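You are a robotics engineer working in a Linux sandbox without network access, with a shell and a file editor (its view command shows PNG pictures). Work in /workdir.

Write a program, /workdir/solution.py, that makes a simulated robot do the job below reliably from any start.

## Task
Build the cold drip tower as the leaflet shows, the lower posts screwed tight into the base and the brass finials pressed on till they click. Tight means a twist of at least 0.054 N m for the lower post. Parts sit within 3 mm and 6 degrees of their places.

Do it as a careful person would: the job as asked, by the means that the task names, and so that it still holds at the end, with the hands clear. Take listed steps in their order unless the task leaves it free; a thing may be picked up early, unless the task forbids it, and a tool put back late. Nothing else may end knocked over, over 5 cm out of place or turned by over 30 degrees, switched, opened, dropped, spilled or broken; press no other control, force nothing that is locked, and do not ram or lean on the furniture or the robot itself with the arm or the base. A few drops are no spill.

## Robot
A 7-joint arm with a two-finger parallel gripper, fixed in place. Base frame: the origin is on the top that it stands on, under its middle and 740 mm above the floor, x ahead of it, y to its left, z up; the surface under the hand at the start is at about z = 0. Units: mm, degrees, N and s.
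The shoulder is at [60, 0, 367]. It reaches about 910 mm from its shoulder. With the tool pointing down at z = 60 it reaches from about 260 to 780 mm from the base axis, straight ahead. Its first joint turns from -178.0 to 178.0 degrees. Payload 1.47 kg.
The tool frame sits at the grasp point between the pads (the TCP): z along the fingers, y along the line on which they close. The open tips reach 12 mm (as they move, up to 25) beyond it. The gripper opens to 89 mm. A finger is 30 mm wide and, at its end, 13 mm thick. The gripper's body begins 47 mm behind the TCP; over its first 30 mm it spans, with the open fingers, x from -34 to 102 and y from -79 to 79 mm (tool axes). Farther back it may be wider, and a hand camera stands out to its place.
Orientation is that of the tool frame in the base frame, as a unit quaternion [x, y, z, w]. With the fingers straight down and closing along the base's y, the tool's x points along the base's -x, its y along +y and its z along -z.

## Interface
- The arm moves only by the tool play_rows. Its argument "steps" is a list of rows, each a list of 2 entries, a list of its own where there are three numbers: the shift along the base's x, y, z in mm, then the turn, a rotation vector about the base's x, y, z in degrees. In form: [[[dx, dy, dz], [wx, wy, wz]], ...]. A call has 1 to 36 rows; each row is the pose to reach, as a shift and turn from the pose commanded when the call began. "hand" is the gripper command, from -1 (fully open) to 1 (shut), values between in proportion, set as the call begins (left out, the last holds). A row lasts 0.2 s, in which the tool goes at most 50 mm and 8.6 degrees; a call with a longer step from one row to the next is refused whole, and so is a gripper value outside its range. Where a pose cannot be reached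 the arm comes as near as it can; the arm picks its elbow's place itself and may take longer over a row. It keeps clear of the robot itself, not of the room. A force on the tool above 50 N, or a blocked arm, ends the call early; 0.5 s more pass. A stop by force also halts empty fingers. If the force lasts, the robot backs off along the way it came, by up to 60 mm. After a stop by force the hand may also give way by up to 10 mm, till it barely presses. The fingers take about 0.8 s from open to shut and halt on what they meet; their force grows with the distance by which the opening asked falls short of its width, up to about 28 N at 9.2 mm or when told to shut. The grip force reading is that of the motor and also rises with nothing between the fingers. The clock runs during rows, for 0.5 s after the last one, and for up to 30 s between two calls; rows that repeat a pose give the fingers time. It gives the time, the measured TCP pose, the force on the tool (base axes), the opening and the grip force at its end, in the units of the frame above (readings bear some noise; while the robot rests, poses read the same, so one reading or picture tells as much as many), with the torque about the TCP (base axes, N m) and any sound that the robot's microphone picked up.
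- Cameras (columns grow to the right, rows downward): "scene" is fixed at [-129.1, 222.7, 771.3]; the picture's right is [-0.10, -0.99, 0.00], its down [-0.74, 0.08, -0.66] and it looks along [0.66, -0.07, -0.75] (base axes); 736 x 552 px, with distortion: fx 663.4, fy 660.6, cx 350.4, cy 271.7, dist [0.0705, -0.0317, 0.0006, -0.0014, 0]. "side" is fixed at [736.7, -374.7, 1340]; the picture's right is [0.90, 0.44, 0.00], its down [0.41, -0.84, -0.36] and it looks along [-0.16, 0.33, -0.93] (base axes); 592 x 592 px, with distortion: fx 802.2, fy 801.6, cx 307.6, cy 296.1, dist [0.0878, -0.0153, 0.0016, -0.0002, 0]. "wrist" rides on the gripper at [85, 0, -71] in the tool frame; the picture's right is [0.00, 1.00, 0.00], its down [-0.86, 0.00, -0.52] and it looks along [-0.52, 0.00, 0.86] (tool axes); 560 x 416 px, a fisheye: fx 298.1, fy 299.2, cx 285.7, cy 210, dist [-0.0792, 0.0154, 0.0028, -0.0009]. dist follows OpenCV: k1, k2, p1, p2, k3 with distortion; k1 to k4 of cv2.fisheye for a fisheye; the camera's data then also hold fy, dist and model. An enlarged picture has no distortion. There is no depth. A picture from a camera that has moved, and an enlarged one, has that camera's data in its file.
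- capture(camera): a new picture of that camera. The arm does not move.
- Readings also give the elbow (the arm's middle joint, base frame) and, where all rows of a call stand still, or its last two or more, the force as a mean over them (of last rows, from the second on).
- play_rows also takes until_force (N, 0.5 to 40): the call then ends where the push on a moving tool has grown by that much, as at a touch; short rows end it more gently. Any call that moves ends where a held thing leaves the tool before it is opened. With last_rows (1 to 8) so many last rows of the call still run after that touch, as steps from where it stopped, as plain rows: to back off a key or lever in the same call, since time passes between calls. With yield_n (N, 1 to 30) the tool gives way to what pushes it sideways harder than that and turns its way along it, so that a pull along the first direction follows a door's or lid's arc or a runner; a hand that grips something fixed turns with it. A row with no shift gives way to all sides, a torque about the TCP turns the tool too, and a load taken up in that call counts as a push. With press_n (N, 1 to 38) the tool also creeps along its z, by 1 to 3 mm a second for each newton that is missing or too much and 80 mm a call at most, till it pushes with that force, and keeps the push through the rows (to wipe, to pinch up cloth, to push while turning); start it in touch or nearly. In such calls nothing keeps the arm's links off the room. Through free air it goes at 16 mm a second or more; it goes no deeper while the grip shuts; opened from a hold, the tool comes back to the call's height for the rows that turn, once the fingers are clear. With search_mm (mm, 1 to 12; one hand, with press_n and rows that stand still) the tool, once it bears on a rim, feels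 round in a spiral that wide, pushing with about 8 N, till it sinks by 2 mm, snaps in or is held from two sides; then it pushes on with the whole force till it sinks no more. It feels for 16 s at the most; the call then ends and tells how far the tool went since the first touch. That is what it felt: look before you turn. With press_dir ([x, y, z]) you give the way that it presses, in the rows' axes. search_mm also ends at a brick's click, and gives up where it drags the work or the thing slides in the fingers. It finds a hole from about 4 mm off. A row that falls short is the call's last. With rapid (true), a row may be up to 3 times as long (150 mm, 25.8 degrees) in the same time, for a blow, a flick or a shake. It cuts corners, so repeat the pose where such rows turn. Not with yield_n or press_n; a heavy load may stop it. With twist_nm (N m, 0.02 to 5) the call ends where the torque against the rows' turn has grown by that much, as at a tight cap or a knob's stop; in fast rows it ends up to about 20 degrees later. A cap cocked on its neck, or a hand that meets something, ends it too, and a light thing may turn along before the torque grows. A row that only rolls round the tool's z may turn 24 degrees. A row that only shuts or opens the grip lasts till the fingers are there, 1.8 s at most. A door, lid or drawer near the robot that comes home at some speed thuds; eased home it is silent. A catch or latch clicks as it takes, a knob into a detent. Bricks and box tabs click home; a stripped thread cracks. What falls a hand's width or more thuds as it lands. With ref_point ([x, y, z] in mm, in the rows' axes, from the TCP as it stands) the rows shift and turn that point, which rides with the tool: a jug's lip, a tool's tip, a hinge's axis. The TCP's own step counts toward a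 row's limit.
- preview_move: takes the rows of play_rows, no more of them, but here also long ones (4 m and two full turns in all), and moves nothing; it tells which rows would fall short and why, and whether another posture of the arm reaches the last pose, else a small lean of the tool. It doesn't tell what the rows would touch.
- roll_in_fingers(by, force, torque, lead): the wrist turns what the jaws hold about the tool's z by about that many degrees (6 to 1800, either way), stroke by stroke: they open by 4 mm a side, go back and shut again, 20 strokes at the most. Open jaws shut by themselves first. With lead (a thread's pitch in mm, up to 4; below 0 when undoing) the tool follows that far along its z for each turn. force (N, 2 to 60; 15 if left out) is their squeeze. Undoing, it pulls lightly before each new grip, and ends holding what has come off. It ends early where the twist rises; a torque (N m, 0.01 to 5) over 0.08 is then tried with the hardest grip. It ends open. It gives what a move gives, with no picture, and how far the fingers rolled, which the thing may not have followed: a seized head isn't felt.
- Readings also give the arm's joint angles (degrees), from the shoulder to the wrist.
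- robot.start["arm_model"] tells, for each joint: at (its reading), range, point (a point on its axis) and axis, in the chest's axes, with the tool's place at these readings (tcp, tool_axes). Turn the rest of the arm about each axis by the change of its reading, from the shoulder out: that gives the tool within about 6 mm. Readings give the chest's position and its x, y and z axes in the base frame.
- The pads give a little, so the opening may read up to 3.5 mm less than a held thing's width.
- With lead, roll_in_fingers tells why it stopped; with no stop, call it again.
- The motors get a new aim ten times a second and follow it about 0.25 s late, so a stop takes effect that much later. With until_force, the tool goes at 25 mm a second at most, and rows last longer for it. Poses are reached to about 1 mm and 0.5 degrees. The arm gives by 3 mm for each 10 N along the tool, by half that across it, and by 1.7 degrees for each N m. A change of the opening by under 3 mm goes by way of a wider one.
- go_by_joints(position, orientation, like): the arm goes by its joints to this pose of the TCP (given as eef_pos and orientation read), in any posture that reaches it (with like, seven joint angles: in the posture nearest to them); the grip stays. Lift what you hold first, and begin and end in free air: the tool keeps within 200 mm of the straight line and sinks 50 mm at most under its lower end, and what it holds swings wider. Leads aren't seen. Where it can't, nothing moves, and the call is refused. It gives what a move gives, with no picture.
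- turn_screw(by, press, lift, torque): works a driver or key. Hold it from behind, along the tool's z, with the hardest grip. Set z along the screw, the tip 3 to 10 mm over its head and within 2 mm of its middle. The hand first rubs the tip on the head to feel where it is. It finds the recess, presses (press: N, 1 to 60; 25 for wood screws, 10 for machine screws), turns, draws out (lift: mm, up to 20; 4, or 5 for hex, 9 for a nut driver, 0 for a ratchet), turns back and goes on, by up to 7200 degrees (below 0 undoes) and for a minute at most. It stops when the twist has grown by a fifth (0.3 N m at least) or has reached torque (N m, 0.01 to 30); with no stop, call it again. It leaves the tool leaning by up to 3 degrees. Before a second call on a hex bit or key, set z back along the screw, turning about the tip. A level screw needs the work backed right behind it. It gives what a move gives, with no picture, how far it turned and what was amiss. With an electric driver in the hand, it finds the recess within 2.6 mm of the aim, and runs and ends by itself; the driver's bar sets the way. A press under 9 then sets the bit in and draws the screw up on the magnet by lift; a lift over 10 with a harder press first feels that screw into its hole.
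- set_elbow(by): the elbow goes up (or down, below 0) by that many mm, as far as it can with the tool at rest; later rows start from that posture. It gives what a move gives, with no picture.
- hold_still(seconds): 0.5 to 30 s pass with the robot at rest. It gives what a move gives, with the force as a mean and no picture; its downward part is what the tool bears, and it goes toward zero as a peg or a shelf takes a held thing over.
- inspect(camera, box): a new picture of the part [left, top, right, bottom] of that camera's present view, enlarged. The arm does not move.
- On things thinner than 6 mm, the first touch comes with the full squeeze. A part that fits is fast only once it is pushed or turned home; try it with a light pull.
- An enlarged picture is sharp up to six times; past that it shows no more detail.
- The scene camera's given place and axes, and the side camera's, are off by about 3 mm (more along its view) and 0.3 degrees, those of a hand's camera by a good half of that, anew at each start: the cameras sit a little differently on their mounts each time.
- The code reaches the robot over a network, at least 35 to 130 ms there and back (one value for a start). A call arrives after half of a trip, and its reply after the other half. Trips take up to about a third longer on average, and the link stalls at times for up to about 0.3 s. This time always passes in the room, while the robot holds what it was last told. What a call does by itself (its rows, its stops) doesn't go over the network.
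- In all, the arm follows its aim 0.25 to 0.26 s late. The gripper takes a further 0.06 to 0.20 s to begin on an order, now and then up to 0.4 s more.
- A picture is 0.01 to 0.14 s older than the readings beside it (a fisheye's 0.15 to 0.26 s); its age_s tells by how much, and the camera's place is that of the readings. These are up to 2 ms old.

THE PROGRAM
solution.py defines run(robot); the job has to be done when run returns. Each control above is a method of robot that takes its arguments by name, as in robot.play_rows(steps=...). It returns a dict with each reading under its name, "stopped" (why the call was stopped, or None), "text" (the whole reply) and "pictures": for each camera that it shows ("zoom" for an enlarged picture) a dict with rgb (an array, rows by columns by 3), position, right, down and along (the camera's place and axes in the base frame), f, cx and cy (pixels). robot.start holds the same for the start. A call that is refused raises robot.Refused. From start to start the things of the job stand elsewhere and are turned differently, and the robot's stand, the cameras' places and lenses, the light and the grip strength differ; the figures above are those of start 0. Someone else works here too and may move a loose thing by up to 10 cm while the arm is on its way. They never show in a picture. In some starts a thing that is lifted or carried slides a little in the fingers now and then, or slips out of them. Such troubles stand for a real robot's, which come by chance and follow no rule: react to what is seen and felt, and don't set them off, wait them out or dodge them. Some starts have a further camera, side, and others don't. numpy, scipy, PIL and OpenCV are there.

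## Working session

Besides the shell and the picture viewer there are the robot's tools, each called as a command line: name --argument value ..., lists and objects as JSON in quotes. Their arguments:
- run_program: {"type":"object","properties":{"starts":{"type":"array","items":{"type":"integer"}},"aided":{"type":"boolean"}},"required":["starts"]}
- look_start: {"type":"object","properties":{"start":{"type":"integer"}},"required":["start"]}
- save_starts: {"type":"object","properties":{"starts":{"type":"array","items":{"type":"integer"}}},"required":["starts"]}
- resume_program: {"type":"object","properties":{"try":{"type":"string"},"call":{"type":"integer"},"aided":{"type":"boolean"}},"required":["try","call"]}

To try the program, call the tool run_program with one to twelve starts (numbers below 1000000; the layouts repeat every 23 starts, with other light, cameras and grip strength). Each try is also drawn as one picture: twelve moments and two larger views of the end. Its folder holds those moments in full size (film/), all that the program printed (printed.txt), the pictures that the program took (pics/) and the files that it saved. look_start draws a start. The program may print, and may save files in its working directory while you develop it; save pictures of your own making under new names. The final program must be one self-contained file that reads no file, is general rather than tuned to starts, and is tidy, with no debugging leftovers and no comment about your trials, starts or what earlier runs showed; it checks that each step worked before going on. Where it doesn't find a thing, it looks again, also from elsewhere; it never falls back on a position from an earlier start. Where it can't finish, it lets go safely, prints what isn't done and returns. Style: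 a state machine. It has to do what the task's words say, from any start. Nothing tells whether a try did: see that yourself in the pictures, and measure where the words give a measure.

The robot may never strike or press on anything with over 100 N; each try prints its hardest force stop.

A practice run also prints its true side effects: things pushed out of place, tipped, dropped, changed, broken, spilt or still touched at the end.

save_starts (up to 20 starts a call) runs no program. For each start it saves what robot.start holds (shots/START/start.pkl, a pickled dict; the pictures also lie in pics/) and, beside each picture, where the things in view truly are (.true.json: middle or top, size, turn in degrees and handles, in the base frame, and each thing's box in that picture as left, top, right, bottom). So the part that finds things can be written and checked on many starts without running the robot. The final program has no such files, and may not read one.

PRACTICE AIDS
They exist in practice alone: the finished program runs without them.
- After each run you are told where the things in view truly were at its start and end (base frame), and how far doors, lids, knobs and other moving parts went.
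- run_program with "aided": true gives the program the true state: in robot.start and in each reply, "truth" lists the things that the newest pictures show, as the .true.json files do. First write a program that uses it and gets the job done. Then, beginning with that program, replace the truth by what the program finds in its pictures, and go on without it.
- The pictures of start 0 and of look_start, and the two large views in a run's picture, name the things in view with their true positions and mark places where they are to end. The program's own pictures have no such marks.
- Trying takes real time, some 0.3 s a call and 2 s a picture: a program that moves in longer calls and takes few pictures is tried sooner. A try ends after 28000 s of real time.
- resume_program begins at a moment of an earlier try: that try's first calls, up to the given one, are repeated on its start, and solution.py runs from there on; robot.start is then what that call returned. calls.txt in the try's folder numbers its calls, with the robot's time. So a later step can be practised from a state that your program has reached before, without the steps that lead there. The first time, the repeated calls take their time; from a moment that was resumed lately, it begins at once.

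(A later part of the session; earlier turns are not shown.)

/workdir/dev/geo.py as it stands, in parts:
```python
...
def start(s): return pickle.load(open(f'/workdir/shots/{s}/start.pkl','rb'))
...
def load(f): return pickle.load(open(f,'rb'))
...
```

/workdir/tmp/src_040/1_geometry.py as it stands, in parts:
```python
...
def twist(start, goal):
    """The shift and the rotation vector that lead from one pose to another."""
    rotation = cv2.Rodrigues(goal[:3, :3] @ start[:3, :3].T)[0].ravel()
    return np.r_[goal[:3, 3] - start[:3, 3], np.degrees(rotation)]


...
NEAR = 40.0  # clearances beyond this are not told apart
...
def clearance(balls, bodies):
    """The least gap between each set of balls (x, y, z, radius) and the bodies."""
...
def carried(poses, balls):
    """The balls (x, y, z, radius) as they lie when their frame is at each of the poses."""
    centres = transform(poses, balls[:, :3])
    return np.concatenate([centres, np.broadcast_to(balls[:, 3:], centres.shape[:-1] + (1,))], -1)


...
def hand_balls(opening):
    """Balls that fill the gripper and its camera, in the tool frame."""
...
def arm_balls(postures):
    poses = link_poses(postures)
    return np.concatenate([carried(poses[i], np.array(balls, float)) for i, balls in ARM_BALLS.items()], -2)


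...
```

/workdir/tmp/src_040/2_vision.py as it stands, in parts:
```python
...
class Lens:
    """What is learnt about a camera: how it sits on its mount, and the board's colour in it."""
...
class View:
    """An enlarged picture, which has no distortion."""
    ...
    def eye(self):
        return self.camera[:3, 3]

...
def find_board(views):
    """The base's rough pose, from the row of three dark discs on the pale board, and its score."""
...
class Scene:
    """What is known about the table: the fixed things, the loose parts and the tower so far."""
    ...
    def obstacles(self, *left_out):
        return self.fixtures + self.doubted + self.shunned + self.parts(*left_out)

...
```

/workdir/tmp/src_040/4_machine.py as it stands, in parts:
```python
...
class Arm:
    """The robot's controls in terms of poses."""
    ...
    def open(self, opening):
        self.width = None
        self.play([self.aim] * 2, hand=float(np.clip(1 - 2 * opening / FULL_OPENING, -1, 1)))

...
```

View /workdir/runs/040_start108/film.png

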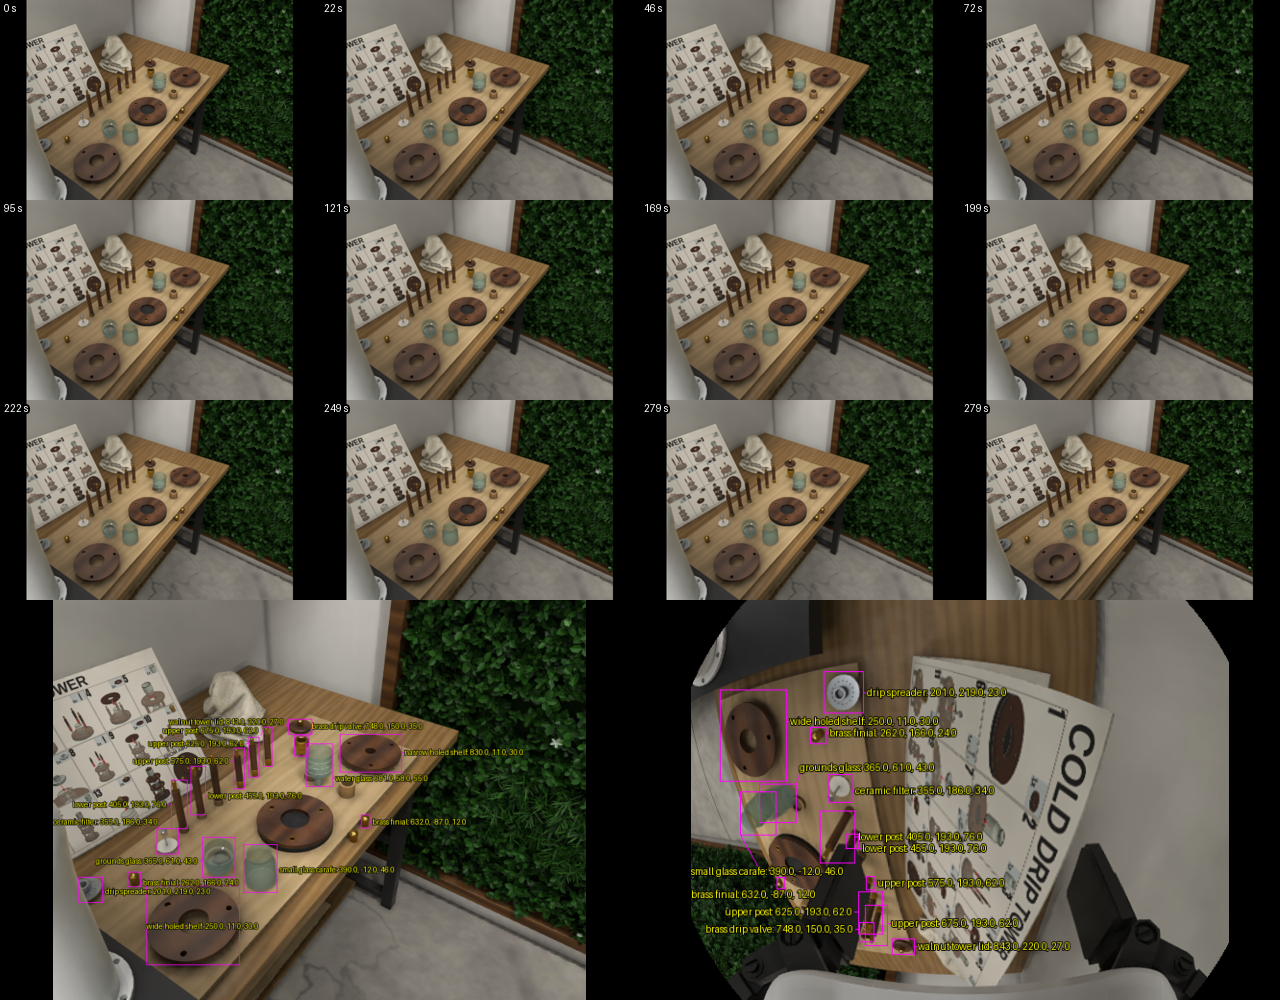

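```bash
cd /workdir && cat src/3_planning.py; sed -n 330,714p src/2_vision.py | grep -n "def \|class "
```

```text
# ------------------------------------------------------------------------------------------------
# Planning
# ------------------------------------------------------------------------------------------------

FINGER_GAP, ARM_GAP, TRAVEL_GAP = 1.2, 14, 20  # least clearances
SLACK = 0.3  # a gain in cost that is not worth searching for
YAWS = turn(Z, np.arange(0, 360, 15))

# hold is the part's pose in the tool frame; lean is the angle between the tool and the part's axis.
Grip = namedtuple("Grip", "hold width opening lean cost")
Stance = namedtuple("Stance", "cost tool posture")
Leg = namedtuple("Leg", "stance by_rows")
# The tool comes to the part from the stance hover, and last of all from the offset back.
Transfer = namedtuple("Transfer", "cost body grip hold back hover")


def first(options):
    return next(filter(None, options), None)


def cheapest(options):
    return min(options, key=lambda option: option.cost, default=None)


def shelf_grips(shape):
    """One finger, or a corner of it, goes into the middle hole and the other on the rim."""
    bore = shape.outline[0, 0]
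    for dip, lean in itertools.product((7, 5.5), (0, -45, 45) if shape is WIDE else (-45, 45)):
        inner = np.sqrt(bore ** 2 - (dip if lean else 15) ** 2)
        width, corner = shape.radius - inner, -15 * np.sign(lean)
        for side in (1, -1):
            tool = (shift([0, side * (inner + width / 2), shape.height - dip]) @ turn(Y, 180 + lean)
                    @ shift([-corner, 0, -fingertip(width)]))
            yield Grip(inv(tool), width, width + (12 if lean else 18), lean, abs(lean) / 30 + 7 - dip)


def round_grips(shape):
    """The pads lie on both sides of one of the spans, and the tool leans in the plane between them."""
    for rank, (low, high) in enumerate(shape.grips):
        line = np.linspace(low, high, 40)[:, None] * Z
        width = 2 * max(shape.outline[i:i + 2, 0].max() for i, _ in shape.bands
                        if shape.outline[i, 1] < high - 1 and shape.outline[i + 1, 1] > low)
        tip, body = fingertip(width), [Body(shape, np.eye(4))]
        for lean, height, depth, aside in itertools.product(
                range(-165, 181, 15), np.linspace(low + 2.5, high - 2.5, 3 + (high - low) // 25),
                (3, 7, 14), (0, -9, 9)):
            tool = shift(height * Z) @ turn(Y, 180 + lean) @ shift([-aside, 0, depth - tip])
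            on_pad = transform(inv(tool), line) - (tip - 19) * Z
            touch = (high - low) * np.mean((np.abs(on_pad[:, 0]) < 14) & (np.abs(on_pad[:, 2]) < 18.5))
            if touch > 4.5 and clearance(carried(tool, hand_balls(width + 3)), body) > 1:
                cost = (2 * rank + (lean / 90) ** 2 + abs(aside) / 18 + 3 * max(0, 1 - touch / 24) ** 2
                        + 2 * abs(np.sin(np.radians(lean))) / depth)
                yield Grip(inv(tool), width, width + 13, lean, cost)


def ball_grips():
    """The fingertips hold the finial by its ball alone, with one of them higher than the other."""
    radius, height = FINIAL.outline[np.argmax(FINIAL.outline[:, 0])]
    for roll, lean, aside in itertools.product((-12, 12, -22, 22), range(-30, 31, 15), (0, -9, 9)):
        tool = (shift(height * Z) @ turn(X, roll) @ turn(Y, 180 + lean)
                @ shift([-aside, 0, 4 - fingertip(2 * radius)]))
        yield Grip(inv(tool), 2 * radius, 2 * radius + 9, lean, 4 + abs(roll) / 12 + abs(aside) / 18)


def end_grips(shape):
    """The pads lie on the two ends of a part that is on its side."""
    for depth, aside in itertools.product((6, 3), (0, -9, 9)):
        tool = shift(shape.height / 2 * Z) @ turn(X, 90) @ shift([-aside, 0, depth - fingertip(shape.height)])
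        yield Grip(inv(tool), shape.height, shape.height + 11, 90, 5 + 6 / depth + abs(aside) / 18)


@cache
def grips_for(shape, exact):
    """The grips, the best first. A post is set exactly only if the camera sees its foot from the side."""
    grips = list(shelf_grips(shape) if shape in SHELVES else round_grips(shape))
    if not exact:
        grips += ball_grips() if shape is FINIAL else ()
        grips += end_grips(shape) if shape in STUBBY else ()
    return sorted((grip for grip in grips if grip.lean >= -15 or not (exact and shape in POSTS)),
                  key=lambda grip: grip.cost)


def posture_cost(postures):
    """Low where the elbow is up and no joint is near its end."""
    spare = np.minimum(postures - JOINT_LOW, JOINT_HIGH - postures) / [25, 25, 25, 7, 25, 25, 30]
    return np.sum((postures[..., [2, 4, 6]] / [70, 110, 200]) ** 2, -1) + 2 * np.sum((1 - spare).clip(0) ** 2, -1)


def tool_costs(tools, balls, obstacles, gap=FINGER_GAP):
    """A first rating of tool poses, by the gripper alone: infinite where it cannot be."""
    along, offset = tools[..., :3, 2], tools[..., :3, 3] - SHOULDER
    wrist = offset - HAND[2] * along
    span = np.hypot(np.sum(wrist * along, -1), norm(np.cross(wrist, along), axis=-1) + HAND[0])
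    lean = angle_between(along, -Z)
    costs, possible = np.full(lean.shape, np.inf), (span < 632) & (lean < 92)
    gaps = clearance(carried(tools[possible], balls), obstacles) - gap
    costs[possible] = np.where(gaps > 0, 2 * np.exp(-np.maximum(gaps, 0) / 2.5), np.inf)
    return costs + (lean / 60) ** 2 + 2 * ramp(span, 590, 632) ** 2


def crowding(gaps):
    """The cost of bringing the arm that near to things: it touches them sooner than it seems to."""
    return 24 * ramp(-gaps, -NEAR, -ARM_GAP) ** 3


def stances_for(tool, obstacles, near, pull=1):
    """The few best postures that reach the pose with the arm clear of the obstacles."""
    postures = postures_for(tool)
    if not len(postures):
        return []
    gaps = clearance(arm_balls(postures), obstacles)
    costs = posture_cost(postures) + pull * norm(postures - near, axis=1) / 200 + crowding(gaps)
    return [Stance(costs[i], tool, postures[i]) for i in np.argsort(costs) if gaps[i] >= ARM_GAP][:4]


def stance_after(stance, goal, obstacles):
    """The stance that the arm comes to when rows lead it straight to the goal, if it stays clear."""
    postures = follow(stance.posture, goal)
    if postures is None:
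        return None
    gaps = clearance(arm_balls(postures), obstacles)
    cost = stance.cost + crowding(gaps.min()) - crowding(gaps[0])
    return Stance(cost, goal, postures[-1]) if gaps.min() > min(ARM_GAP, gaps[0]) - 2 else None


def way_out(stance, balls, obstacles, directions, length, gap=FINGER_GAP / 2):
    """The stance that far along the direction which keeps the balls clearest, if any keeps that gap."""
    tools = shift(unit(directions)[:, None] * np.linspace(0, length, 8)[1:, None]) @ stance.tool
    gaps = clearance(carried(tools, balls), obstacles)
    order = np.argsort(0.5 * np.arange(len(tools)) - np.minimum(gaps, 3).sum(1))
    return first(stance_after(stance, tools[i, -1], obstacles) for i in order if gaps[i].min() > gap)


def retreat(stance, opening, obstacles, gap=FINGER_GAP / 2):
    """Two stances that take the open fingers off a part and on to where the camera sees it, or None."""
    back, balls = -stance.tool[:3, 2], hand_balls(opening)
    near = way_out(stance, balls, obstacles, [back, Z, back + Z], 30, gap)
    homeward = unit(SHOULDER - stance.tool[:3, 3])
    far = near and way_out(near, balls, obstacles, [back, back + Z, Z, Z + homeward], 70, gap)
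    return far and (near, far)


def best_put(body, hold, width, places, obstacles, near, gap):
    """The best stance that sets the held body at one of the places and leaves the fingers that gap."""
    tools, found = places @ inv(hold), []
    costs = tool_costs(tools, hand_balls(width + 8), obstacles, gap)
    for i in np.argsort(costs)[:24]:
        if costs[i] == np.inf or found and costs[i] + SLACK > cheapest(found).cost:
            break
        for stance in stances_for(tools[i], obstacles, near):
            above = stance_after(stance, shift(55 * Z) @ tools[i], obstacles)
            way = above and retreat(stance, width + 8, obstacles + [Body(body.shape, places[i])], gap - 0.6)
            if way:
                found.append(stance._replace(cost=max(above.cost, way[1].cost) + costs[i]))
                break
    return cheapest(found)


def pick_options(body, places, scene, exact):
    """Ways to grip the body that leave the gripper room at one of the places, the best first.

    They cost more where something would stand between the camera and the body, and where they
    are like one that has been tried. After two such tries, the body is rather set aside first.
    """
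    obstacles, queue, order = scene.obstacles(body), [], itertools.count()
    for grip in grips_for(body.shape, exact):
        while queue and queue[0][0] < 2 * grip.cost:
            yield heapq.heappop(queue)
        tools = body.pose @ YAWS @ inv(grip.hold)
        holds = inv(tools) @ body.pose if body.shape in SHELVES else grip.hold[None]
        puts = tool_costs(places @ inv(holds)[:, None], hand_balls(grip.width + 8), obstacles).min(1)
        if puts.min() < np.inf:
            costs = grip.cost + tool_costs(tools, hand_balls(grip.opening), obstacles)
            sight = np.linspace(CAMERA - 30 * Z, Body(body.shape, grip.hold).centre, 14)[:-3]
            costs += 2 * (clearance(carried(tools, np.c_[sight, [6] * len(sight)]), obstacles) < 0)
            tries = sum((norm(tools[:, :3] - other[:3], axis=1) < [0.6, 0.6, 0.6, 25]).all(1)
                        for other in scene.tried)
            costs += np.where(exact and tries >= 2, np.inf, 1.5 * tries)
            for cost, tool, hold, put in zip(costs, tools, itertools.cycle(holds), itertools.cycle(puts)):
                if cost + put < np.inf:
                    heapq.heappush(queue, (cost + put, next(order), cost, grip, tool, hold))
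    yield from sorted(queue)


def plan_transfer(body, places, scene, posture, exact):
    """The best way to pick the body up and set it at one of the places, if there is one."""
    obstacles, found, tried = scene.obstacles(body), [], Counter()
    for bound, _, cost, grip, tool, hold in pick_options(body, places, scene, exact):
        if len(found) >= 30 or found and bound + 2 * SLACK > cheapest(found).cost:
            break
        attitude = tuple(np.round(tool[:3, :3].ravel(), 2))
        tried[attitude] += 1
        if tried[attitude] > 2 or sum(plan.grip.lean == grip.lean for plan in found) >= 10:
            continue
        picks = stances_for(tool, obstacles, posture, 0.2)
        way = first(retreat(pick, grip.opening, obstacles + [body]) for pick in picks)
        put = way and best_put(body, hold, grip.width, places, obstacles, way[0].posture, FINGER_GAP)
        if put:
            near, hover = way
            found.append(Transfer(cost + hover.cost + put.cost, body, grip, inv(tool) @ body.pose,
                                  near.tool[:3, 3] - tool[:3, 3], hover))
    return cheapest(found)


def plan_screwing(post, obstacles, posture):
    """A stance straight over the standing post, 60 mm short of gripping it."""
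    tools = post.pose @ shift(155 * Z) @ YAWS @ turn(Y, 180)
    return cheapest([stance for tool in tools for stance in stances_for(tool, obstacles, posture)])


def turned_places(shape, pose):
    """The places that differ from the pose only in how the part is turned about its axis."""
    return pose @ (YAWS[::8] if shape in SHELVES else YAWS)


def spare_places(body, scene, lying):
    """Places for the body on the clearest spot of the board: upright, or else on its side."""
    shape, obstacles = body.shape, scene.obstacles(body)
    spots = lattice(*[np.arange(low + shape.size, high - shape.size, 10) for low, high in BOARD.T[:2]], [0])
    spots = transform(scene.base.pose, spots.reshape(-1, 3))
    floor = [thing for thing in obstacles if thing not in (scene.table, scene.board)]
    room = sum(clearance(np.c_[spots + 15 * Z, np.full(len(spots), radius)][:, None], floor) * weight
               for radius, weight in ((shape.size - 20, 3), (shape.size + 20, 1)))
    spot = spots[np.argmax(room - np.abs(norm(spots[:, :2], axis=1) - 520) / 6)]
    bearing = np.degrees(np.arctan2(spot[1], spot[0]))
    if shape in SHELVES:
        return shift(spot + 4 * Z) @ YAWS
    places = []
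    for lean, heading in [(shape.resting_lean, bearing + h) for h in range(90, 271, 45)] if lying else [(0, 0)]:
        rest = posed(shape, spot, transform(turn(Z, heading) @ turn(Y, lean), Z)).pose
        rest[2, 3] += spot[2] - transform(rest, shape.circles)[..., 2].min()
        places.append(rest @ YAWS)
    return np.concatenate(places)


def plan_view(eye, target, camera, obstacles, posture, upright):
    """A few stances with the hand's camera near that eye and the target a little above its middle.

    With upright, the wrist turns as far as is needed for the fingers to point down.
    """
    tools, extras = [], []
    inward = unit([-eye[0], -eye[1], 0] if norm(eye[:2]) > 450 else [eye[0], eye[1], 0])
    for up, pull in itertools.product((0, 60, -50, 130), (0, 60, 130)):
        moved = eye + up * Z + pull * inward
        tools.append(frame(moved, target - moved) @ YAWS @ turn(X, -10) @ inv(camera))
        extras.append(np.hypot(up, pull) / 25)
    tools = np.array(tools)
    costs = tool_costs(tools, hand_balls(FULL_OPENING), obstacles, TRAVEL_GAP) + np.array(extras)[:, None]
    costs += upright * (angle_between(tools[..., :3, 2], -Z) / 15) ** 2
    tools, costs, found = tools.reshape(-1, 4, 4), costs.ravel(), []
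    for i in np.argsort(costs)[:80]:
        if costs[i] == np.inf or found and costs[i] > cheapest(found).cost + 1:
            break
        found += [stance._replace(cost=stance.cost + costs[i]) for stance in stances_for(tools[i], obstacles, posture)]
    for _ in range(3):
        best = cheapest(found)
        found = [stance for stance in found if np.abs(stance.posture - best.posture).max() > 45]
        yield best


def plain_routes(ends, obstacles, laden):
    """The straight route, and then ever higher ones that go up, across and down."""
    yield [Leg(ends[1], laden)]
    heights = [end.tool[2, 3] for end in ends]
    for level in np.arange(max(heights), 440, 35):
        raised = [stance_after(end, shift((level - height) * Z) @ end.tool, obstacles)
                  for end, height in zip(ends, heights) if level > height]
        if all(raised):
            yield [Leg(stance, laden) for stance in raised + ends[1:]]


def waypoints(ends, obstacles):
    """Stances above and beside the two ends of a route, and its middle."""
    middle = (ends[0].posture + ends[1].posture) / 2
    for end in (*ends, Stance(0, link_poses(middle)[-1], middle)):
        outward = unit(end.tool[:3, 3] * [1, 1, 0])
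        inward, sideways = 0.4 * (480 - end.tool[:3, 3] @ outward) * outward, np.cross(Z, outward)
        offsets = [up * Z + aside for up in (40, 100, 170, 250, 340) for aside in (0 * Z, inward, -140 * sideways)]
        offsets += [up * Z + aside for up in (20, 120) for aside in 50 * circle(6)]
        for offset in offsets:
            if end.tool[2, 3] + offset[2] < 480:
                yield from stances_for(shift(offset) @ end.tool, obstacles, end.posture, 10)[:1]


def plan_route(posture, goal, balls, obstacles, laden):
    """Legs from the posture to the goal, or None. A load goes by rows wherever it can."""
    def gaps_at(postures):
        """The places of the tool, and the clearances of the arm and of the hand."""
        tools = link_poses(postures)[-1]
        arm, hand = arm_balls(postures) + [0, 0, 0, ARM_GAP - 3], carried(tools, balls)
        return tools[..., :3, 3], np.stack([clearance(arm, obstacles), clearance(hand, obstacles)], -1)

    def try_leg(start, leg):
        """The posture after the leg, and a cost for how much closer than is safe it comes to things."""
        if leg.by_rows:
            tool = link_poses(start)[-1]
            samples = [twisted(tool, share * twist(tool, leg.stance.tool)) for share in np.linspace(0.15, 0.85, 6)]
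            blocked = clearance(carried(np.array(samples), balls), obstacles).min() < 0
            postures = None if blocked else follow(start, leg.stance.tool)
        else:
            postures = np.linspace(start, leg.stance.posture, 3 + int(np.abs(leg.stance.posture - start).max()))
        if postures is None or gaps_at(postures[2:-1:9])[1].min(initial=NEAR) < 0:
            return start, np.inf
        points, gaps = gaps_at(postures)
        way = np.r_[0, np.cumsum(norm(np.diff(points, axis=0), axis=1))][:, None]
        eased_off = np.minimum(gaps[0] + 0.15 * way, gaps[-1] + 0.15 * (way[-1] - way)) - 1.5
        bow = norm(points - np.linspace(points[0], points[-1], len(points)), axis=1).max()
        sag = points[[0, -1], 2].min() - points[:, 2].min()
        if np.any(gaps < np.minimum(eased_off, 4 if leg.by_rows else 10)) or bow > 170 or sag > 35:
            return start, np.inf
        risk = np.max(np.minimum(eased_off, TRAVEL_GAP) - gaps, initial=0) / (3 if leg.by_rows else 1.5)
        return postures[-1], risk + max(0, posture_cost(postures[-1]) - posture_cost(leg.stance.posture) - 0.5)

    ends = [Stance(0, link_poses(posture)[-1], posture), goal]
    for legs in plain_routes(ends, obstacles, laden):
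        at, cost = posture, 0
        for leg in legs:
            at, cost = try_leg(at, leg) if cost < SLACK else (at, cost)
        if cost < SLACK:
            return legs
    nodes = ends + [node for node in waypoints(ends, obstacles) if gaps_at(node.posture)[1].min() > 6]
    postures = np.array([node.posture for node in nodes])
    points, gaps = gaps_at(postures)
    costs = norm(points[:, None] - points, axis=2) / 200 + np.abs(postures[:, None] - postures).max(2) / 120
    queue, reached, order = [(0, 0, 0, True, 0, posture, [])], set(), itertools.count(1)
    while queue:
        bound, _, cost, checked, node, at, legs = heapq.heappop(queue)
        if node in reached or cost == np.inf:
            continue
        if not checked:
            at, extra = try_leg(at, legs[-1])
            heapq.heappush(queue, (bound + extra, next(order), cost + extra, True, node, at, legs))
        elif node == 1:
            return legs
        else:
            reached.add(node)
            for i, by_rows in itertools.product(set(range(len(nodes))) - reached, (False, True)):
                so_far = (cost + costs[node, i] + 0.5 + (i > 1) * max(0, TRAVEL_GAP - gaps[i].min()) / 4
                          + (by_rows != laden) * (6 if laden else 1))
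                heapq.heappush(queue, (so_far + 1.5 * costs[i, 1], next(order), so_far, False, i, at,
                                       legs + [Leg(nodes[i], by_rows)]))
    return None

14:    def gap_under(self, body):
17:    def judge(self, body):
24:    def refine(self, body, leeway):
54:    def sees(self, body, view):
60:    def confirms(self, body):
67:    def standing(self, shape, seed):
80:    def lying(self, shape, seed):
86:    def leaning(self, shape, seed):
95:    def pivoted(self, post, spot):
108:    def find(self, shapes, region, least):
112:        def accept(body):
136:def leeway_of(body):
141:def only_glimpsed(body):
147:def still_there(body, view, others, strictness):
168:def find_held(shape, expected, tool, view, others):
194:def is_seated(body, views, others):
205:def measure_base(scene, close, wide):
216:def find_board(views):
241:def board_colour(views, base):
246:def find_leaflet(views, base):
265:def find_cloth(views, base, leaflet):
287:class Scene:
290:    def __init__(self, base, leaflet=None, cloth=()):
310:    def parts(self, *left_out):
313:    def obstacles(self, *left_out):
316:    def doubt(self, body):
320:    def trim_cloth(self, body):
326:    def lies_open(self, index):
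331:    def seat(self, index):
339:    def in_seat(self, body, index):
346:    def liftable(self):
352:    def missing(self):
356:    def take_stock(self, views, regions, least, **options):
368:    def tower_height(self):
372:    def wood_mask(self, view):
```

save_starts --starts '[108]'

```text
shots/108: start.pkl, pics/000_scene.true.json, pics/000_wrist.true.json, pics/000_side.true.json
```

```bash
cd /workdir && sed -n 330,714p src/2_vision.py | sed -n 200,385p; sed -n 1,478p src/1_geometry.py | sed -n 130,330p
```

```text
    if seated:
        body.pose = fresh.pose
    return seated


def measure_base(scene, close, wide):
    """The base's exact pose, or None. The camera's place on its mount is fitted along with it."""
    rough, lens = scene.base, close[0].lens
    centre = Finder(close, scene, []).sweep(BASE, rough.centre, [Z], 35)[0].body.centre
    base = Body(BASE, shift(centre - rough.centre) @ rough.pose)
    fit(base, close, [6, 6, 6, 0.1, 0.1, 1], (), (8, 4, 2))
    align_holes(base, close)
    fit(base, close + wide, [3, 3, 3, 0.1, 0.1, 2], (), (3, 2, 1.2, 0.8, 0.8), lens=lens)
    return base if edge_score(base, close) > FAIR else None


def find_board(views):
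    """The base's rough pose, from the row of three dark discs on the pale board, and its score."""
    step, origin = 6, np.array([-400.0, -1000.0, 30.0])
    ground = origin + step * lattice(range(270), range(334), [0])[:, :, 0]
    total, count = 0, 1e-6
    for view in views:
        red, green, blue = cv2.split(view.at(view.image, ground) + 3)
        wooden = ramp(red / blue, 1.15, 1.3) * (red > green) * view.at(view.free, ground)
        usual = np.sum(green * wooden) / (wooden.sum() + 1)
        total, count = total + wooden * np.log(green / (usual + 1)), count + wooden
    shade = (total / np.maximum(count, 1)).astype("f")
    places = step * lattice(range(-74, 75), range(-74, 75), [0])[:, :, 0]
    best = Match(-1, None)
    for angle in range(-180, 180, 2):
        local = (places @ turn(Z, angle)[:3, :3])[..., :2]
        board = np.all((local > BOARD[0, :2]) & (local < [BOARD[1, 0], 150]), -1)
        discs = np.min([norm(local - at, axis=-1) for at in [(0, 0)] + SHELF_OFFSETS], 0) < 73
        kernel = (board & ~discs) / np.sum(board & ~discs) - discs / discs.sum()
        scores = cv2.filter2D(shade, -1, kernel.astype("f"), borderType=cv2.BORDER_CONSTANT)
        if scores.max() > best.score:
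            foot = ground.reshape(-1, 3)[np.argmax(scores)] - 18 * Z
            best = Match(scores.max(), Body(BASE, shift(foot) @ turn(Z, angle)))
    return best


def board_colour(views, base):
    points = transform(base.pose, lattice(*[np.linspace(*span, 50) for span in BOARD.T[:2]], [0])[:, :, 0])
    return np.median(np.concatenate([v.at(v.image, points)[v.at(v.free, points) > 0.99] for v in views]), 0)


def find_leaflet(views, base):
    """The pose of the middle of the leaflet's lower edge: x along that edge, z up the sheet."""
    papers = [view.paleness() for view in views]
    best = np.array([-170.0, 290, 0])
    for reach, inset in (([130, 70, 20], 16), ([30, 14, 4], 7), ([8, 4, 1], 3)):
        trials = best + reach * lattice(*[np.linspace(-1, 1, 11)] * 3).reshape(-1, 3)
        poses = (base.pose @ shift(trials * [1, 1, 0] + (TABLE[1, 2] + 5) * Z) @ turn(Z, trials[:, 2])
                 @ turn(X, -LEAFLET_LEAN))
        score = 0
        for sign in (1, -1):
            half, low = LEAFLET_WIDTH / 2 - sign * inset, sign * inset
            border = np.r_[np.linspace([-half, 0, low], [half, 0, low], 30),
                           lattice([-half, half], [0], np.linspace(low, 150, 8)).reshape(-1, 3)]
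            points = transform(poses, border)
            score = score + sign * sum(view.at(paper, points).sum(1) for view, paper in zip(views, papers))
        best = trials[np.argmax(score)]
    return poses[np.argmax(score)]


def find_cloth(views, base, leaflet):
    """Balls that fill the heap of pale cloth on the table."""
    step = 6
    ground = lattice(np.arange(BOARD[0, 0], TABLE[1, 0], step), np.arange(BOARD[0, 1], TABLE[1, 1], step),
                     [TABLE[1, 2] + 4])[:, :, 0]
    points = transform(base.pose, ground)
    pale, seen = 0, 1e-6
    for view in views:
        pale = pale + view.at(view.paleness(), points)
        seen = seen + view.at(view.free, points)
    beside = np.abs(transform(inv(leaflet), points)[..., 0]) > LEAFLET_WIDTH / 2 + 30
    cloth = beside & (pale / seen > 0.7) & (ground[..., 1] > BOARD[1, 1])
    depth = step * ndimage.distance_transform_edt(cloth | beside & (seen < 0.5) & (ground[..., 1] > 330))
    wide = ndimage.binary_propagation(depth > 45, mask=depth > 16)
    depth, balls = depth * (wide & cloth), []
    while depth.max() > 0:
        radius, centre = depth.max(), points.reshape(-1, 3)[np.argmax(depth)]
        balls.append(Body(Block((0, 0, 0), radius), shift(centre + radius / 4 * Z)))
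        depth[norm(points - centre, axis=-1) + depth < radius + 14] = 0
    return balls


class Scene:
    """What is known about the table: the fixed things, the loose parts and the tower so far."""

    def __init__(self, base, leaflet=None, cloth=()):
        at = base.pose
        self.base, self.cloth, self.loose, self.placed = base, list(cloth), [], {}
        self.doubted = []  # parts that are kept clear of until they have been looked for
        self.shunned = []  # spots to which the robot would not take its wrist
        self.tried = []  # the poses of the tool at which it was to grip a part, in the present step
        self.table, self.board = box(at, TABLE), box(at, BOARD)
        holders = [holder(at, *measures) for measures in HOLDERS]
        self.supports = [base, self.table, self.board, *holders, *[box(at, rail) for rail in RAILS]]
        self.fixtures = [*self.supports, box(at, WALL), box(at, WALL_SHELF), *STAND, *cloth]
        self.unseen = leaflet is None
        if self.unseen:
            self.leaflet = box(at, UNSEEN_BACK)
            self.fixtures.append(box(at, UNSEEN_FRONT))
        else:
            self.leaflet = box(leaflet, [(-LEAFLET_WIDTH / 2, 0, -5), (LEAFLET_WIDTH / 2, 60, LEAFLET_HEIGHT)])
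        self.fixtures.append(self.leaflet)
        self.inlays = [base, *holders[:6], holder(at @ shift(10.5 * Z), 0, 0, 29, 0, 0.5, PALE),
                       *[holder(at @ shift(19.5 * Z), x, y, 6.3, 4.3, 0.5, BRASS) for x, y, _ in CORNERS]]

    def parts(self, *left_out):
        return [body for body in self.loose + list(self.placed.values()) if body not in left_out]

    def obstacles(self, *left_out):
        return self.fixtures + self.doubted + self.shunned + self.parts(*left_out)

    def doubt(self, body):
        self.loose.remove(body)
        self.doubted.append(body)

    def trim_cloth(self, body):
        """Takes the cloth to be thin round the body, which has been seen lying there."""
        for ball in self.cloth:
            room = norm(body.skin[:, :3] - ball.centre, axis=1).min() - 24
            ball.shape = Block((0, 0, 0), np.clip(room, 0, ball.shape.rounding))

    def lies_open(self, index):
        """Whether the part placed in that step could be knocked off, with nothing over it."""
        covered = any(i > index and (STEPS[i].support == index or STEPS[i].shape in SHELVES) for i in self.placed)
        return not covered and STEPS[index].shape not in (LOWER, FILTER)

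    def seat(self, index):
        """Where the part of that step belongs: upright, on its support as that was seen to stand."""
        step, seat = STEPS[index], shift(nominal_foot(index))
        if step.support in self.placed:
            mouth = step.offset.clip(0) + step.entry * Z
            seat[:2, 3] = self.base.local(transform(self.placed[step.support].pose, mouth))[:2]
        return self.base.pose @ seat

    def in_seat(self, body, index):
        """Whether the body stands in the seat of that step, though perhaps not yet fast."""
        off = body.centre - Body(body.shape, self.seat(index)).centre
        lean = angle_between(body.axis * np.sign(body.axis[2]) if body.shape in SHELVES else body.axis, Z)
        limits = {LOWER: (2.5, 6, 5), FINIAL: (6, 6, 12)}.get(body.shape, (2.5, 2.2, 5))
        return np.less((norm(off[:2]), abs(off[2]), lean), limits).all()

    def liftable(self):
        """The loose parts, but for any finial on a pin: lifting that would pull the post out."""
        pins = [index for index, step in enumerate(STEPS) if step.shape is FINIAL]
        return [body for body in self.loose
                if body.shape is not FINIAL or not any(self.in_seat(body, index) for index in pins)]

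    def missing(self):
        return list((Counter(step.shape for step in STEPS)
                     - Counter(body.shape for body in self.parts())).elements())

    def take_stock(self, views, regions, least, **options):
        """Brings the list of loose parts up to date with the views."""
        finder = Finder(views, self, self.inlays + list(self.placed.values()), **options)
        for body in list(self.loose):
            if sum(finder.sees(body, view) for view in views) >= 2 and not finder.confirms(body):
                self.doubt(body)
            else:
                finder.account_for(body)
        for region in regions:
            self.loose += finder.find(self.missing(), region, least)
        self.doubted = [body for body in self.doubted if body.shape in self.missing()]

    def tower_height(self):
        tops = [self.base.local(body.centre)[2] + body.shape.height / 2 for body in self.placed.values()]
        return max(tops, default=0)

    def wood_mask(self, view):
        """1 where the view has bare wood behind the parts, so that pale ones stand out."""
        signs = lattice([-1, 1], [-1, 1], [-1, 1]).reshape(-1, 3)
        table, pale = np.zeros(view.size, np.uint8), np.zeros(view.size, np.uint8)
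        for block in [self.table, self.leaflet, STAND[0], *self.cloth]:
            half = block.shape.half + block.shape.rounding * 0.8
            corners = transform(block.pose, signs * half)
            lines = np.linspace(corners[:, None], corners[None], 24).reshape(-1, 3)
            pixels, depths = view.project(lines)
            if np.any(depths > 60):
                fill(table if block is self.table else pale, pixels[depths > 60], 1)
        return 1 - grown(np.maximum(1 - table, pale), 3)


        points = np.concatenate(points)
        points = points[np.unique(np.round(points / 2.5), axis=0, return_index=True)[1]]
        return np.c_[points, np.zeros(len(points))]

    @cached_property
    def resting_lean(self):
        """The angle from upright at which the shape lies on its side."""
        leans = np.arange(50, 131)
        ups = np.column_stack([-np.sin(np.radians(leans)), np.cos(np.radians(leans))])
        return leans[np.argmax(np.min(ups @ (self.outline - [0, self.height / 2]).T, 1))]

    def distance(self, points):
        cell = 2 * np.array([np.hypot(points[:, 0], points[:, 1]), points[:, 2] + NEAR])
        inner = np.clip(np.rint(cell), 0, np.array(self.distances.shape)[:, None] - 1).astype(int)
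        distance = self.distances[inner[0], inner[1]] + np.abs(cell - inner).max(0) / 2
        inside = np.flatnonzero(distance < 0)
        if len(self.holes) and len(inside):
            from_holes = norm(points[inside, None, :2] - self.holes[:, :2], axis=2).min(1)
            distance[inside] = np.maximum(distance[inside], 4.5 - from_holes)
        return distance

    def hides(self, points, eye):
        """Which of the points this shape hides from the eye."""
        ray = eye - points
        rise = np.where(np.abs(ray[:, 2:]) < 1e-4, 1e-4, ray[:, 2:])
        first, span = (self.outline[:-1, 1] - points[:, 2:]) / rise, self.sides[:, 1] / rise
        x, y = points[:, :1] + first * ray[:, :1], points[:, 1:2] + first * ray[:, 1:2]
        dx, dy = span * ray[:, :1], span * ray[:, 1:2]
        r, dr = self.outline[:-1, 0], self.sides[:, 0]
        a, b, c = dx * dx + dy * dy - dr * dr + 1e-12, x * dx + y * dy - r * dr, x * x + y * y - r * r
        square = b * b - a * c
        roots = (-b + np.multiply.outer([1, -1], np.sqrt(np.maximum(square, 0)))) / a
        way = first + roots * span
        return ((square > 0) & (roots >= 0) & (roots <= 1) & (way > 0) & (way < 1)).any((0, 2))

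    def contour(self, eye, gap):
        """Points, gap apart, on the edges that the eye sees, and the edges' directions there."""
        reach, bearing = np.hypot(eye[0], eye[1]) + 1e-9, np.arctan2(eye[1], eye[0])
        found = []
        for (r, h), before, after in zip(self.outline[1:-1], self.normals, self.normals[1:]):
            out = circle(max(10, int(2 * np.pi * r / gap)))
            if before @ after > 0.8:
                sight = np.column_stack([out @ eye - r, np.full(len(out), eye[2] - h)])
                out = out[(sight @ before) * (sight @ after) < 0]
            normal = unit(before + after)
            found.append((out * r + h * Z, np.cross(Z, out), out * normal[0] + normal[1] * Z))
        for (r, h), (dr, dh), (nr, nh) in zip(self.outline, self.sides, self.normals):
            if dh == 0 or (dh < 0 and self.material != GLASS):
                continue
            cosine = (nr * r - nh * (eye[2] - h)) / (nr * reach)
            count = max(1, int(np.hypot(dr, dh) / gap))
            share = (np.arange(count)[:, None] + 0.5) / count
            for side in (1, -1) if abs(cosine) < 1 else ():
                angle = bearing + side * np.arccos(cosine)
                out = np.tile([np.cos(angle), np.sin(angle), 0], (count, 1))
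                found.append(((r + share * dr) * out + (h + share * dh) * Z,
                              unit(dr * out + dh * Z), nr * out + nh * Z))
        for x, y, h, r in self.rings:
            out = circle(max(10, int(2 * np.pi * r / gap)))
            found.append((out * r + [x, y, h], np.cross(Z, out), 0 * out + Z if x or y else out))
        points, directions, normals = map(np.concatenate, zip(*found))
        if self.material == GLASS:
            return points, directions
        seen = ~self.hides(points + 0.12 * normals, eye)
        return points[seen], directions[seen]


class Block:
    """A box with rounded corners, about the origin."""

    def __init__(self, half, rounding=0.0):
        self.half, self.rounding = np.array(half, float), rounding
        self.height, self.size = 0.0, norm(half) + rounding

    def distance(self, points):
        beyond = np.abs(points) - self.half
        return norm(np.maximum(beyond, 0), axis=1) + np.minimum(beyond.max(1), 0) - self.rounding


class Body:
    """A shape at a pose, with the views in which it was seen there."""

    def __init__(self, shape, pose, views=()):
        self.shape, self.pose, self.views = shape, pose, list(views)

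    @property
    def axis(self):
        return self.pose[:3, 2]

    @property
    def centre(self):
        return self.pose[:3, 3] + self.axis * self.shape.height / 2

    @property
    def skin(self):
        return carried(self.pose, self.shape.skin)

    def local(self, points):
        return (points - self.pose[:3, 3]) @ self.pose[:3, :3]


def posed(shape, centre, axis):
    """A body with that centre and axis, and with its y axis level."""
    across = np.cross(Z, axis)
    origin = centre - unit(axis) * shape.height / 2
    return Body(shape, frame(origin, axis, across if norm(across) > 1e-6 else Y))


def clearance(balls, bodies):
    """The least gap between each set of balls (x, y, z, radius) and the bodies."""
    flat = balls.reshape(-1, 4)
    points, radii = flat[:, :3], flat[:, 3]
    gaps = np.full(len(flat), NEAR)
    squares = np.einsum("ij,ij->i", points, points)
    centres, sizes = np.array([body.centre for body in bodies]), [body.shape.size for body in bodies]
    reach = radii.max(initial=0) + NEAR
    beyond = centres - centres.clip(points.min(0, initial=np.inf), points.max(0, initial=-np.inf))
    for i in np.flatnonzero(norm(beyond, axis=1) < np.add(sizes, reach)):
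        body, centre = bodies[i], centres[i]
        apart = squares - 2 * (points @ centre) + centre @ centre
        near = np.flatnonzero(apart < (radii + body.shape.size + NEAR) ** 2)
        if len(near):
            distance = body.shape.distance(body.local(points[near]))
            gaps[near] = np.minimum(gaps[near], distance - radii[near])
    return gaps.reshape(balls.shape[:-1]).min(-1)


def carried(poses, balls):
    """The balls (x, y, z, radius) as they lie when their frame is at each of the poses."""
    centres = transform(poses, balls[:, :3])
    return np.concatenate([centres, np.broadcast_to(balls[:, 3:], centres.shape[:-1] + (1,))], -1)


# The kit's parts.

CORNERS = 58 * circle(12)[[3, 7, 11]]  # where the posts stand, from the tower's axis


def corner_rings(height, radius):
    return [(x, y, height, radius) for x, y, _ in CORNERS]


BASE = Shape("base", WALNUT, [(0, 0), (75.7, 0), (75.7, 20), (29, 20), (29, 11), (0, 11)],
             rings=corner_rings(20, 4.3) + corner_rings(20, 6.3) + [(0, 0, 11.3, 75.7)])
CARAFE = Shape("carafe", GLASS, [
    (0, 0), (26, 0), (28, 2), (28, 44), (21, 58), (21, 62), (23, 68), (21, 68), (19, 62), (19, 58),
    (26, 44), (26, 4), (0, 4)], grips=[(10, 44)])
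LOWER = Shape("lower post", WALNUT, [
    (0, 0), (4, 0), (4, 11), (7.5, 11), (7.5, 99), (4, 99), (4, 121.7), (2.7, 123), (0, 123)],
    brass=[(0, 11), (99, 123)], grips=[(45, 99)])
WIDE = Shape("wide shelf", WALNUT, [(23.8, 0), (71, 0), (71, 8), (23.8, 8), (23.8, 0)],
             rings=corner_rings(8, 4.75))
GROUNDS = Shape("grounds glass", GLASS, [
    (2, 0), (5, 0), (5, 6), (21.5, 6), (23, 7.5), (23, 30), (27, 30), (27, 63.3), (24.6, 63.3),
    (24.6, 34), (20.6, 34), (20.6, 9.5), (2, 9.5), (2, 0)], grips=[(32, 63)])
FILTER = Shape("filter", PALE, [
    (0, 0), (18.3, 0), (19.5, 1.2), (19.5, 4.7), (2, 4.7), (2, 32), (6, 32), (6, 42.5), (4.5, 44),
    (0, 44)], grips=[(32, 43)])
SPREADER = Shape("spreader", PALE, [
    (0, 0), (22.5, 0), (24, 1.5), (24, 6), (27, 6), (27, 8.8), (10, 8.8), (10, 21), (7, 21), (7, 9),
    (0, 9)], grips=[(10, 21)])
UPPER = Shape("upper post", WALNUT, [
    (0, 0), (7.5, 0), (7.5, 18), (7.5, 80), (4, 80), (4, 98.8), (2.8, 100), (0, 100)],
    brass=[(0, 18), (80, 100)], rings=[(0, 0, 18, 7.5)], grips=[(30, 80)])
NARROW = Shape("narrow shelf", WALNUT, [(12.7, 0), (71, 0), (71, 8), (12.7, 8), (12.7, 0)],
               rings=corner_rings(8, 4.75))
FINIAL = Shape("finial", BRASS, [
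    (0, 0), (8, 0), (8, 11), (8.85, 13.3), (9.1, 15.3), (8.65, 18.1), (7.35, 20.65), (5.35, 22.65),
    (2.8, 23.95), (0, 24.4)], rings=[(0, 0, 0, 5.2)], grips=[(5, 19)])
VALVE = Shape("valve", BRASS, [
    (0, 0), (2, 0), (3, 1), (3, 10), (10, 10), (12, 12), (12, 30.3), (17, 30.3), (17, 44.6), (16, 46),
    (11.6, 46), (10.4, 45), (10.4, 32), (0, 32)], grips=[(32, 45), (13, 29)])
WATER = Shape("water glass", GLASS, [
    (7, 0), (10, 0), (10, 16), (29, 34), (29, 86), (26.7, 86), (26.7, 35), (7, 17), (7, 0)],
    rings=[(0, 0, height, 29) for height in (46, 60, 74)], grips=[(36, 86)])
LID = Shape("lid", WALNUT, [
    (0, 0), (24.7, 0), (26.2, 1.5), (26.2, 7.5), (29, 7.5), (29, 12), (27.5, 13.5), (8, 13.5),
    (8, 27.2), (6.2, 29), (0, 29)], brass=[(13.5, 29)], grips=[(15, 28)])

POSTS, SHELVES = (LOWER, UPPER), (WIDE, NARROW)
STUBBY = (FILTER, SPREADER, FINIAL, VALVE, LID)  # may be held by their two ends
STEADY = (CARAFE, WIDE, FILTER, SPREADER, UPPER, NARROW, FINIAL, LID)  # may be stood on the board

# The leaflet's steps. A part's foot ends at offset from the foot of the part that it sits on: that
# of an earlier step, or the base (None). It goes in by entry on its way there, and is let go when
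# short of it by short: a lower post has still to be screwed in, and the filter is out of reach.
Step = namedtuple("Step", "shape support offset entry short", defaults=[0])
STEPS = [
    Step(CARAFE, None, 11 * Z, 9),
    *[Step(LOWER, None, corner + 9 * Z, 11, 4) for corner in CORNERS],
    Step(WIDE, None, 108 * Z, 24),
    Step(GROUNDS, 4, -22 * Z, 30),
    Step(FILTER, 5, 9.5 * Z, 54, 18),
    Step(SPREADER, 5, 57.3 * Z, 6),
    *[Step(UPPER, 1 + i, 107 * Z, 16) for i in range(3)],
    Step(NARROW, None, 196 * Z, 20),
    *[Step(FINIAL, 8 + i, 88 * Z, 12) for i in range(3)],
    Step(VALVE, 11, -22 * Z, 30),
    Step(WATER, 15, 32 * Z, 14),
    Step(LID, 16, 78.5 * Z, 7.5),
]
```

```bash
cd /workdir && cat dev/data.py | head -80; ls shots | tr '\n' ' '; cat runs/040_start108/pics/001_zoom.json
```

```text
import sys,glob,pickle,time; sys.path.insert(0,'/workdir/dev')
from sol import *
from geo import load,tile,start
np.set_printoptions(precision=2,suppress=True,linewidth=170)
NAMES={'upper post':UPPER,'lower post':LOWER,'wide holed shelf':WIDE,'narrow holed shelf':NARROW,'small glass carafe':CARAFE,'grounds glass':GROUNDS,'ceramic filter':FILTER,'drip spreader':SPREADER,'brass drip valve':VALVE,'water glass':WATER,'walnut tower lid':LID,'brass finial':FINIAL,'drip tower base':BASE}
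def toolof(st):
    T=shift(st['eef_pos']); T[:3,:3]=Rotation.from_quat(st['orientation']).as_matrix(); return T
def viewof(d,lens): return View(d['pic'],lens,toolof(d['state']),d['state']['opening'])
OLD={int(r.split('start')[1]):r for r in glob.glob('/workdir/runs/009*')+glob.glob('/workdir/runs/010*')}
def old(s):
    D=[load(f'{OLD[s]}/sv{i}.pkl') for i in range(6)]; T={}
    for d in D:
        for t in d['truth']: T[(t['name'],round(t['centre'][0]/9),round(t['centre'][1]/9))]=t
    T=list(T.values()); a=[t for t in T if t['name']=='wide holed shelf'][0]['yaw']
    lens=Lens(); V=[viewof(d,lens) for d in D]; B=turn(Z,a)@shift([540,21,12])
    P=transform(B,lattice(np.arange(-370,380,10),np.arange(-90,215,10),[0])[:,:,0])
    lens.board_colour=np.median(np.concatenate([v.at(v.image,P)[v.at(v.free,P)>.99] for v in V]),0)
    return V,B,T
def colour(m): return np.clip(m@np.array([[0,200,255],[30,30,180],[200,200,0],[255,255,255.]]),0,255).astype(np.uint8)
def draw(v,bodies,k=1,col=(0,0,255)):
    im=cv2.resize(np.clip(v.image[...,::-1],0,255).astype(np.uint8),None,fx=k,fy=k,interpolation=cv2.INTER_CUBIC).copy()
    for b in bodies:
        if v.shows(b)==0: continue
        P,_=b.shape.contour(b.local(v.eye),4*v.pixel_size(b.centre)/k)
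        for u in (v.project(transform(b.pose,P))[0]+.5)*k-.5:
            if np.all(np.abs(u)<5000): cv2.circle(im,(int(round(u[0]*16)),int(round(u[1]*16))),10,col,-1,cv2.LINE_AA,4)
    return im
def rd(f):
    d=pickle.load(open(f,'rb'))
    if d['pic']['rgb'].ndim<3: d['pic']['rgb']=cv2.imdecode(d['pic']['rgb'],cv2.IMREAD_COLOR)
    return d
BYNAME={s.name:s for s in NAMES.values()}
def rundir(s,n=None):
    c=[r for r in sorted(glob.glob(f'/workdir/runs/*_start{s}')) if len(glob.glob(r+'/*_survey.pkl'))>=9 and (n is None or int(r.split('/')[-1][:3])==n)]
    return c[-1]
def scene_of(f):
    d=pickle.load(open(f,'rb')); lens=Lens(); lens.mount=d['mount']; lens.board_colour=d['colour']
    leaf=d['leaflet']@shift(-np.array([0,30,(LEAFLET_HEIGHT-5)/2]))
    sc=Scene(Body(BASE,d['base']),leaf,[Body(Block((0,0,0),r),p) for r,p in d['cloth']])
    sc.loose=[Body(BYNAME[n],p) for n,p in d['loose']]; sc.placed={i:Body(STEPS[i].shape,p) for i,p in d['placed'].items()}
    return sc,lens,d
def survey(s,n=None):
    r=rundir(s,n); sc,lens,d=scene_of(sorted(glob.glob(r+'/*scene.dat'))[0]); sc.loose=[]
    D=[rd(f) for f in sorted(glob.glob(r+'/*_survey.pkl'))[:9]]; V=[viewof(x,lens) for x in D]
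    T={}
    for x in D:
        for t in x['truth'] or []: T[(t['name'],round(t['centre'][0]/9),round(t['centre'][1]/9))]=t
    return sc,V[:3],V[3:],list(T.values()),d
def redo(s,n=None):
    """survey with base, leaflet measured afresh by the present code"""
    import os
    sc,C,W,T,d=survey(s,n); lens=C[0].lens; f=f'/workdir/tmp/cache{s}_{rundir(s,n).split("/")[-1][:3]}.pkl'
    if not os.path.exists(f):
        lens.mount=np.eye(4); a=round(twist(np.eye(4),sc.base.pose)[5]/45)*45
        b=measure_base(Scene(Body(BASE,turn(Z,a)@shift([545,18,12]))),C,W); lens.board_colour=board_colour(W,b); L=find_leaflet(W,b); K=find_cloth(W,b,L)
        pickle.dump((b.pose,L,[(c.shape.rounding,c.pose) for c in K],lens.mount,lens.board_colour),open(f,'wb'))
    B,L,K,lens.mount,lens.board_colour=pickle.load(open(f,'rb'))
    return Scene(Body(BASE,B),L,[Body(Block((0,0,0),r),p) for r,p in K]),C,W,T,d
def wire(im,v,b,k=1,col=(0,255,0)):
    S=lattice([-1,1],[-1,1],[-1,1]).reshape(-1,3); P=transform(b.pose,S*b.shape.half)
    for i in range(8):
        for j in range(i):
            if np.abs(S[i]-S[j]).sum()==2:
                u,z=v.project(np.linspace(P[i],P[j],150))
                for q in u[z>30]*k:
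                    if np.all(np.abs(q)<3000): cv2.circle(im,(int(q[0]),int(q[1])),1,col,-1)
    return im
num=lambda f:int(f.split('/')[-1].split('_')[0])
def scene_at(r,n):
    return scene_of([f for f in sorted(glob.glob(r+'/*scene.dat'),key=num) if num(f)<=n][-1])
def view_at(r,n,lens):
    d=rd(glob.glob(r+'/%03d_*.pkl'%n)[0]); return viewof(d,lens),d
0 1 10 108 11 12 13 14 15 16 17 18 19 2 20 21 22 3 4 5 6 7 8 9 {"position": [-47.6, -407.3, 689.7], "right": [0.5642, -0.8257, 0.0], "down": [-0.5233, -0.3576, -0.7735], "along": [0.6387, 0.4364, -0.6338], "f": 688.9, "cx": 351.1, "cy": 271.1, "age_s": 0.02}
```

```bash
cd /workdir && grep -n "UNSEEN\|^WALL\|^TABLE\|^BOARD\|^STAND\|^NEAR\|^LEAFLET" src/1_geometry.py && cat > tmp/t108.py <<'E'
import sys; sys.path.insert(0,'/workdir/dev')
from data import *
import json
st=pickle.load(open('/workdir/shots/108/start.pkl','rb'))
print(st['eef_pos'],st['orientation'],st['joint angles'])
p=json.load(open('/workdir/runs/040_start108/pics/001_zoom.json')); p['rgb']=cv2.imread('/workdir/runs/040_start108/pics/001_zoom.png')[...,::-1]
s,b=find_board([View(p,Lens())]); print(s,twist(np.eye(4),b.pose))
sc=Scene(b)
class R: start=st
arm=Arm(R)
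hb=carried(arm.tool,hand_balls(arm.opening)); ab=arm_balls(arm.posture)
for i,o in enumerate(sc.obstacles()):
    a,h=clearance(ab,[o]),clearance(hb,[o])
    if min(a,h)<NEAR: print(i,o.centre,getattr(o.shape,'half',None),a,h)
for s in range(23):
    st=pickle.load(open(f'/workdir/shots/{s}/start.pkl','rb')); print(s,st['eef_pos'],np.round(st['orientation'],2))
E
OMP_NUM_THREADS=1 python tmp/t108.py
```

```text
85:NEAR = 40.0  # clearances beyond this are not told apart
339:BOARD = np.array([[-377, -96, -12], [382, 219, 0]])
340:TABLE = np.array([[-650, -133, -52], [540, 564, -12]])
341:WALL = np.array([[-900, 564, -52], [900, 700, 900]])
342:WALL_SHELF = np.array([[-600, 224, 653], [540, 564, 690]])
348:UNSEEN_FRONT = np.array([[-400, -133, -12], [540, 564, 135]])  # kept clear of till it has been seen
349:UNSEEN_BACK = np.array([[-500, 430, -12], [150, 564, 240]])
351:LEAFLET_WIDTH, LEAFLET_HEIGHT, LEAFLET_LEAN = 425, 310, 30
383:STAND = [box(np.eye(4), [(-133, -132, 70), (143, 213, 102)]), holder(np.eye(4), 0, 0, 118, 0, 70),
[234.6, 395.0, 330.2] [0.0, 1.0, 0.0, 0.0] [60.1, -7.2, 5.8, 124.2, 0.8, 62.9, -114.5]
0.653412 [536.  20.  12.   0.   0.   0.]
17 [506.  414.  683.5] [570.  170.   18.5] -1.8357432609617987 37.799999999999955
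0 [354.6, 383.3, 302.6] [0. 1. 0. 0.]
1 [393.8, -204.4, 313.6] [0. 1. 0. 0.]
2 [308.5, 291.7, 323.4] [0. 1. 0. 0.]
3 [455.9, -80.8, 325.5] [0. 1. 0. 0.]
4 [476.7, -240.7, 294.4] [0. 1. 0. 0.]
5 [462.3, 253.9, 316.8] [0. 1. 0. 0.]
6 [461.2, -37.1, 300.7] [0. 1. 0. 0.]
7 [364.3, -300.7, 264.7] [0. 1. 0. 0.]
8 [490.0, -212.6, 257.0] [0. 1. 0. 0.]
9 [261.0, -381.6, 331.6] [0. 1. 0. 0.]
10 [384.0, -30.6, 362.2] [0. 1. 0. 0.]
11 [421.7, -253.2, 345.3] [0. 1. 0. 0.]
12 [451.4, 285.1, 270.7] [0. 1. 0. 0.]
13 [393.1, -41.8, 348.8] [0. 1. 0. 0.]
14 [453.9, -42.6, 336.5] [0. 1. 0. 0.]
15 [216.8, 328.8, 299.4] [0. 1. 0. 0.]
16 [455.2, 84.2, 280.3] [0. 1. 0. 0.]
17 [358.9, -294.6, 304.0] [0. 1. 0. 0.]
18 [488.7, -215.5, 298.1] [0. 1. 0. 0.]
19 [373.2, -337.8, 278.6] [0. 1. 0. 0.]
20 [291.1, 299.3, 275.8] [0. 1. 0. 0.]
21 [271.7, 361.8, 253.0] [0. 1. 0. 0.]
22 [312.7, -373.3, 296.0] [0. 1. 0. 0.]
```

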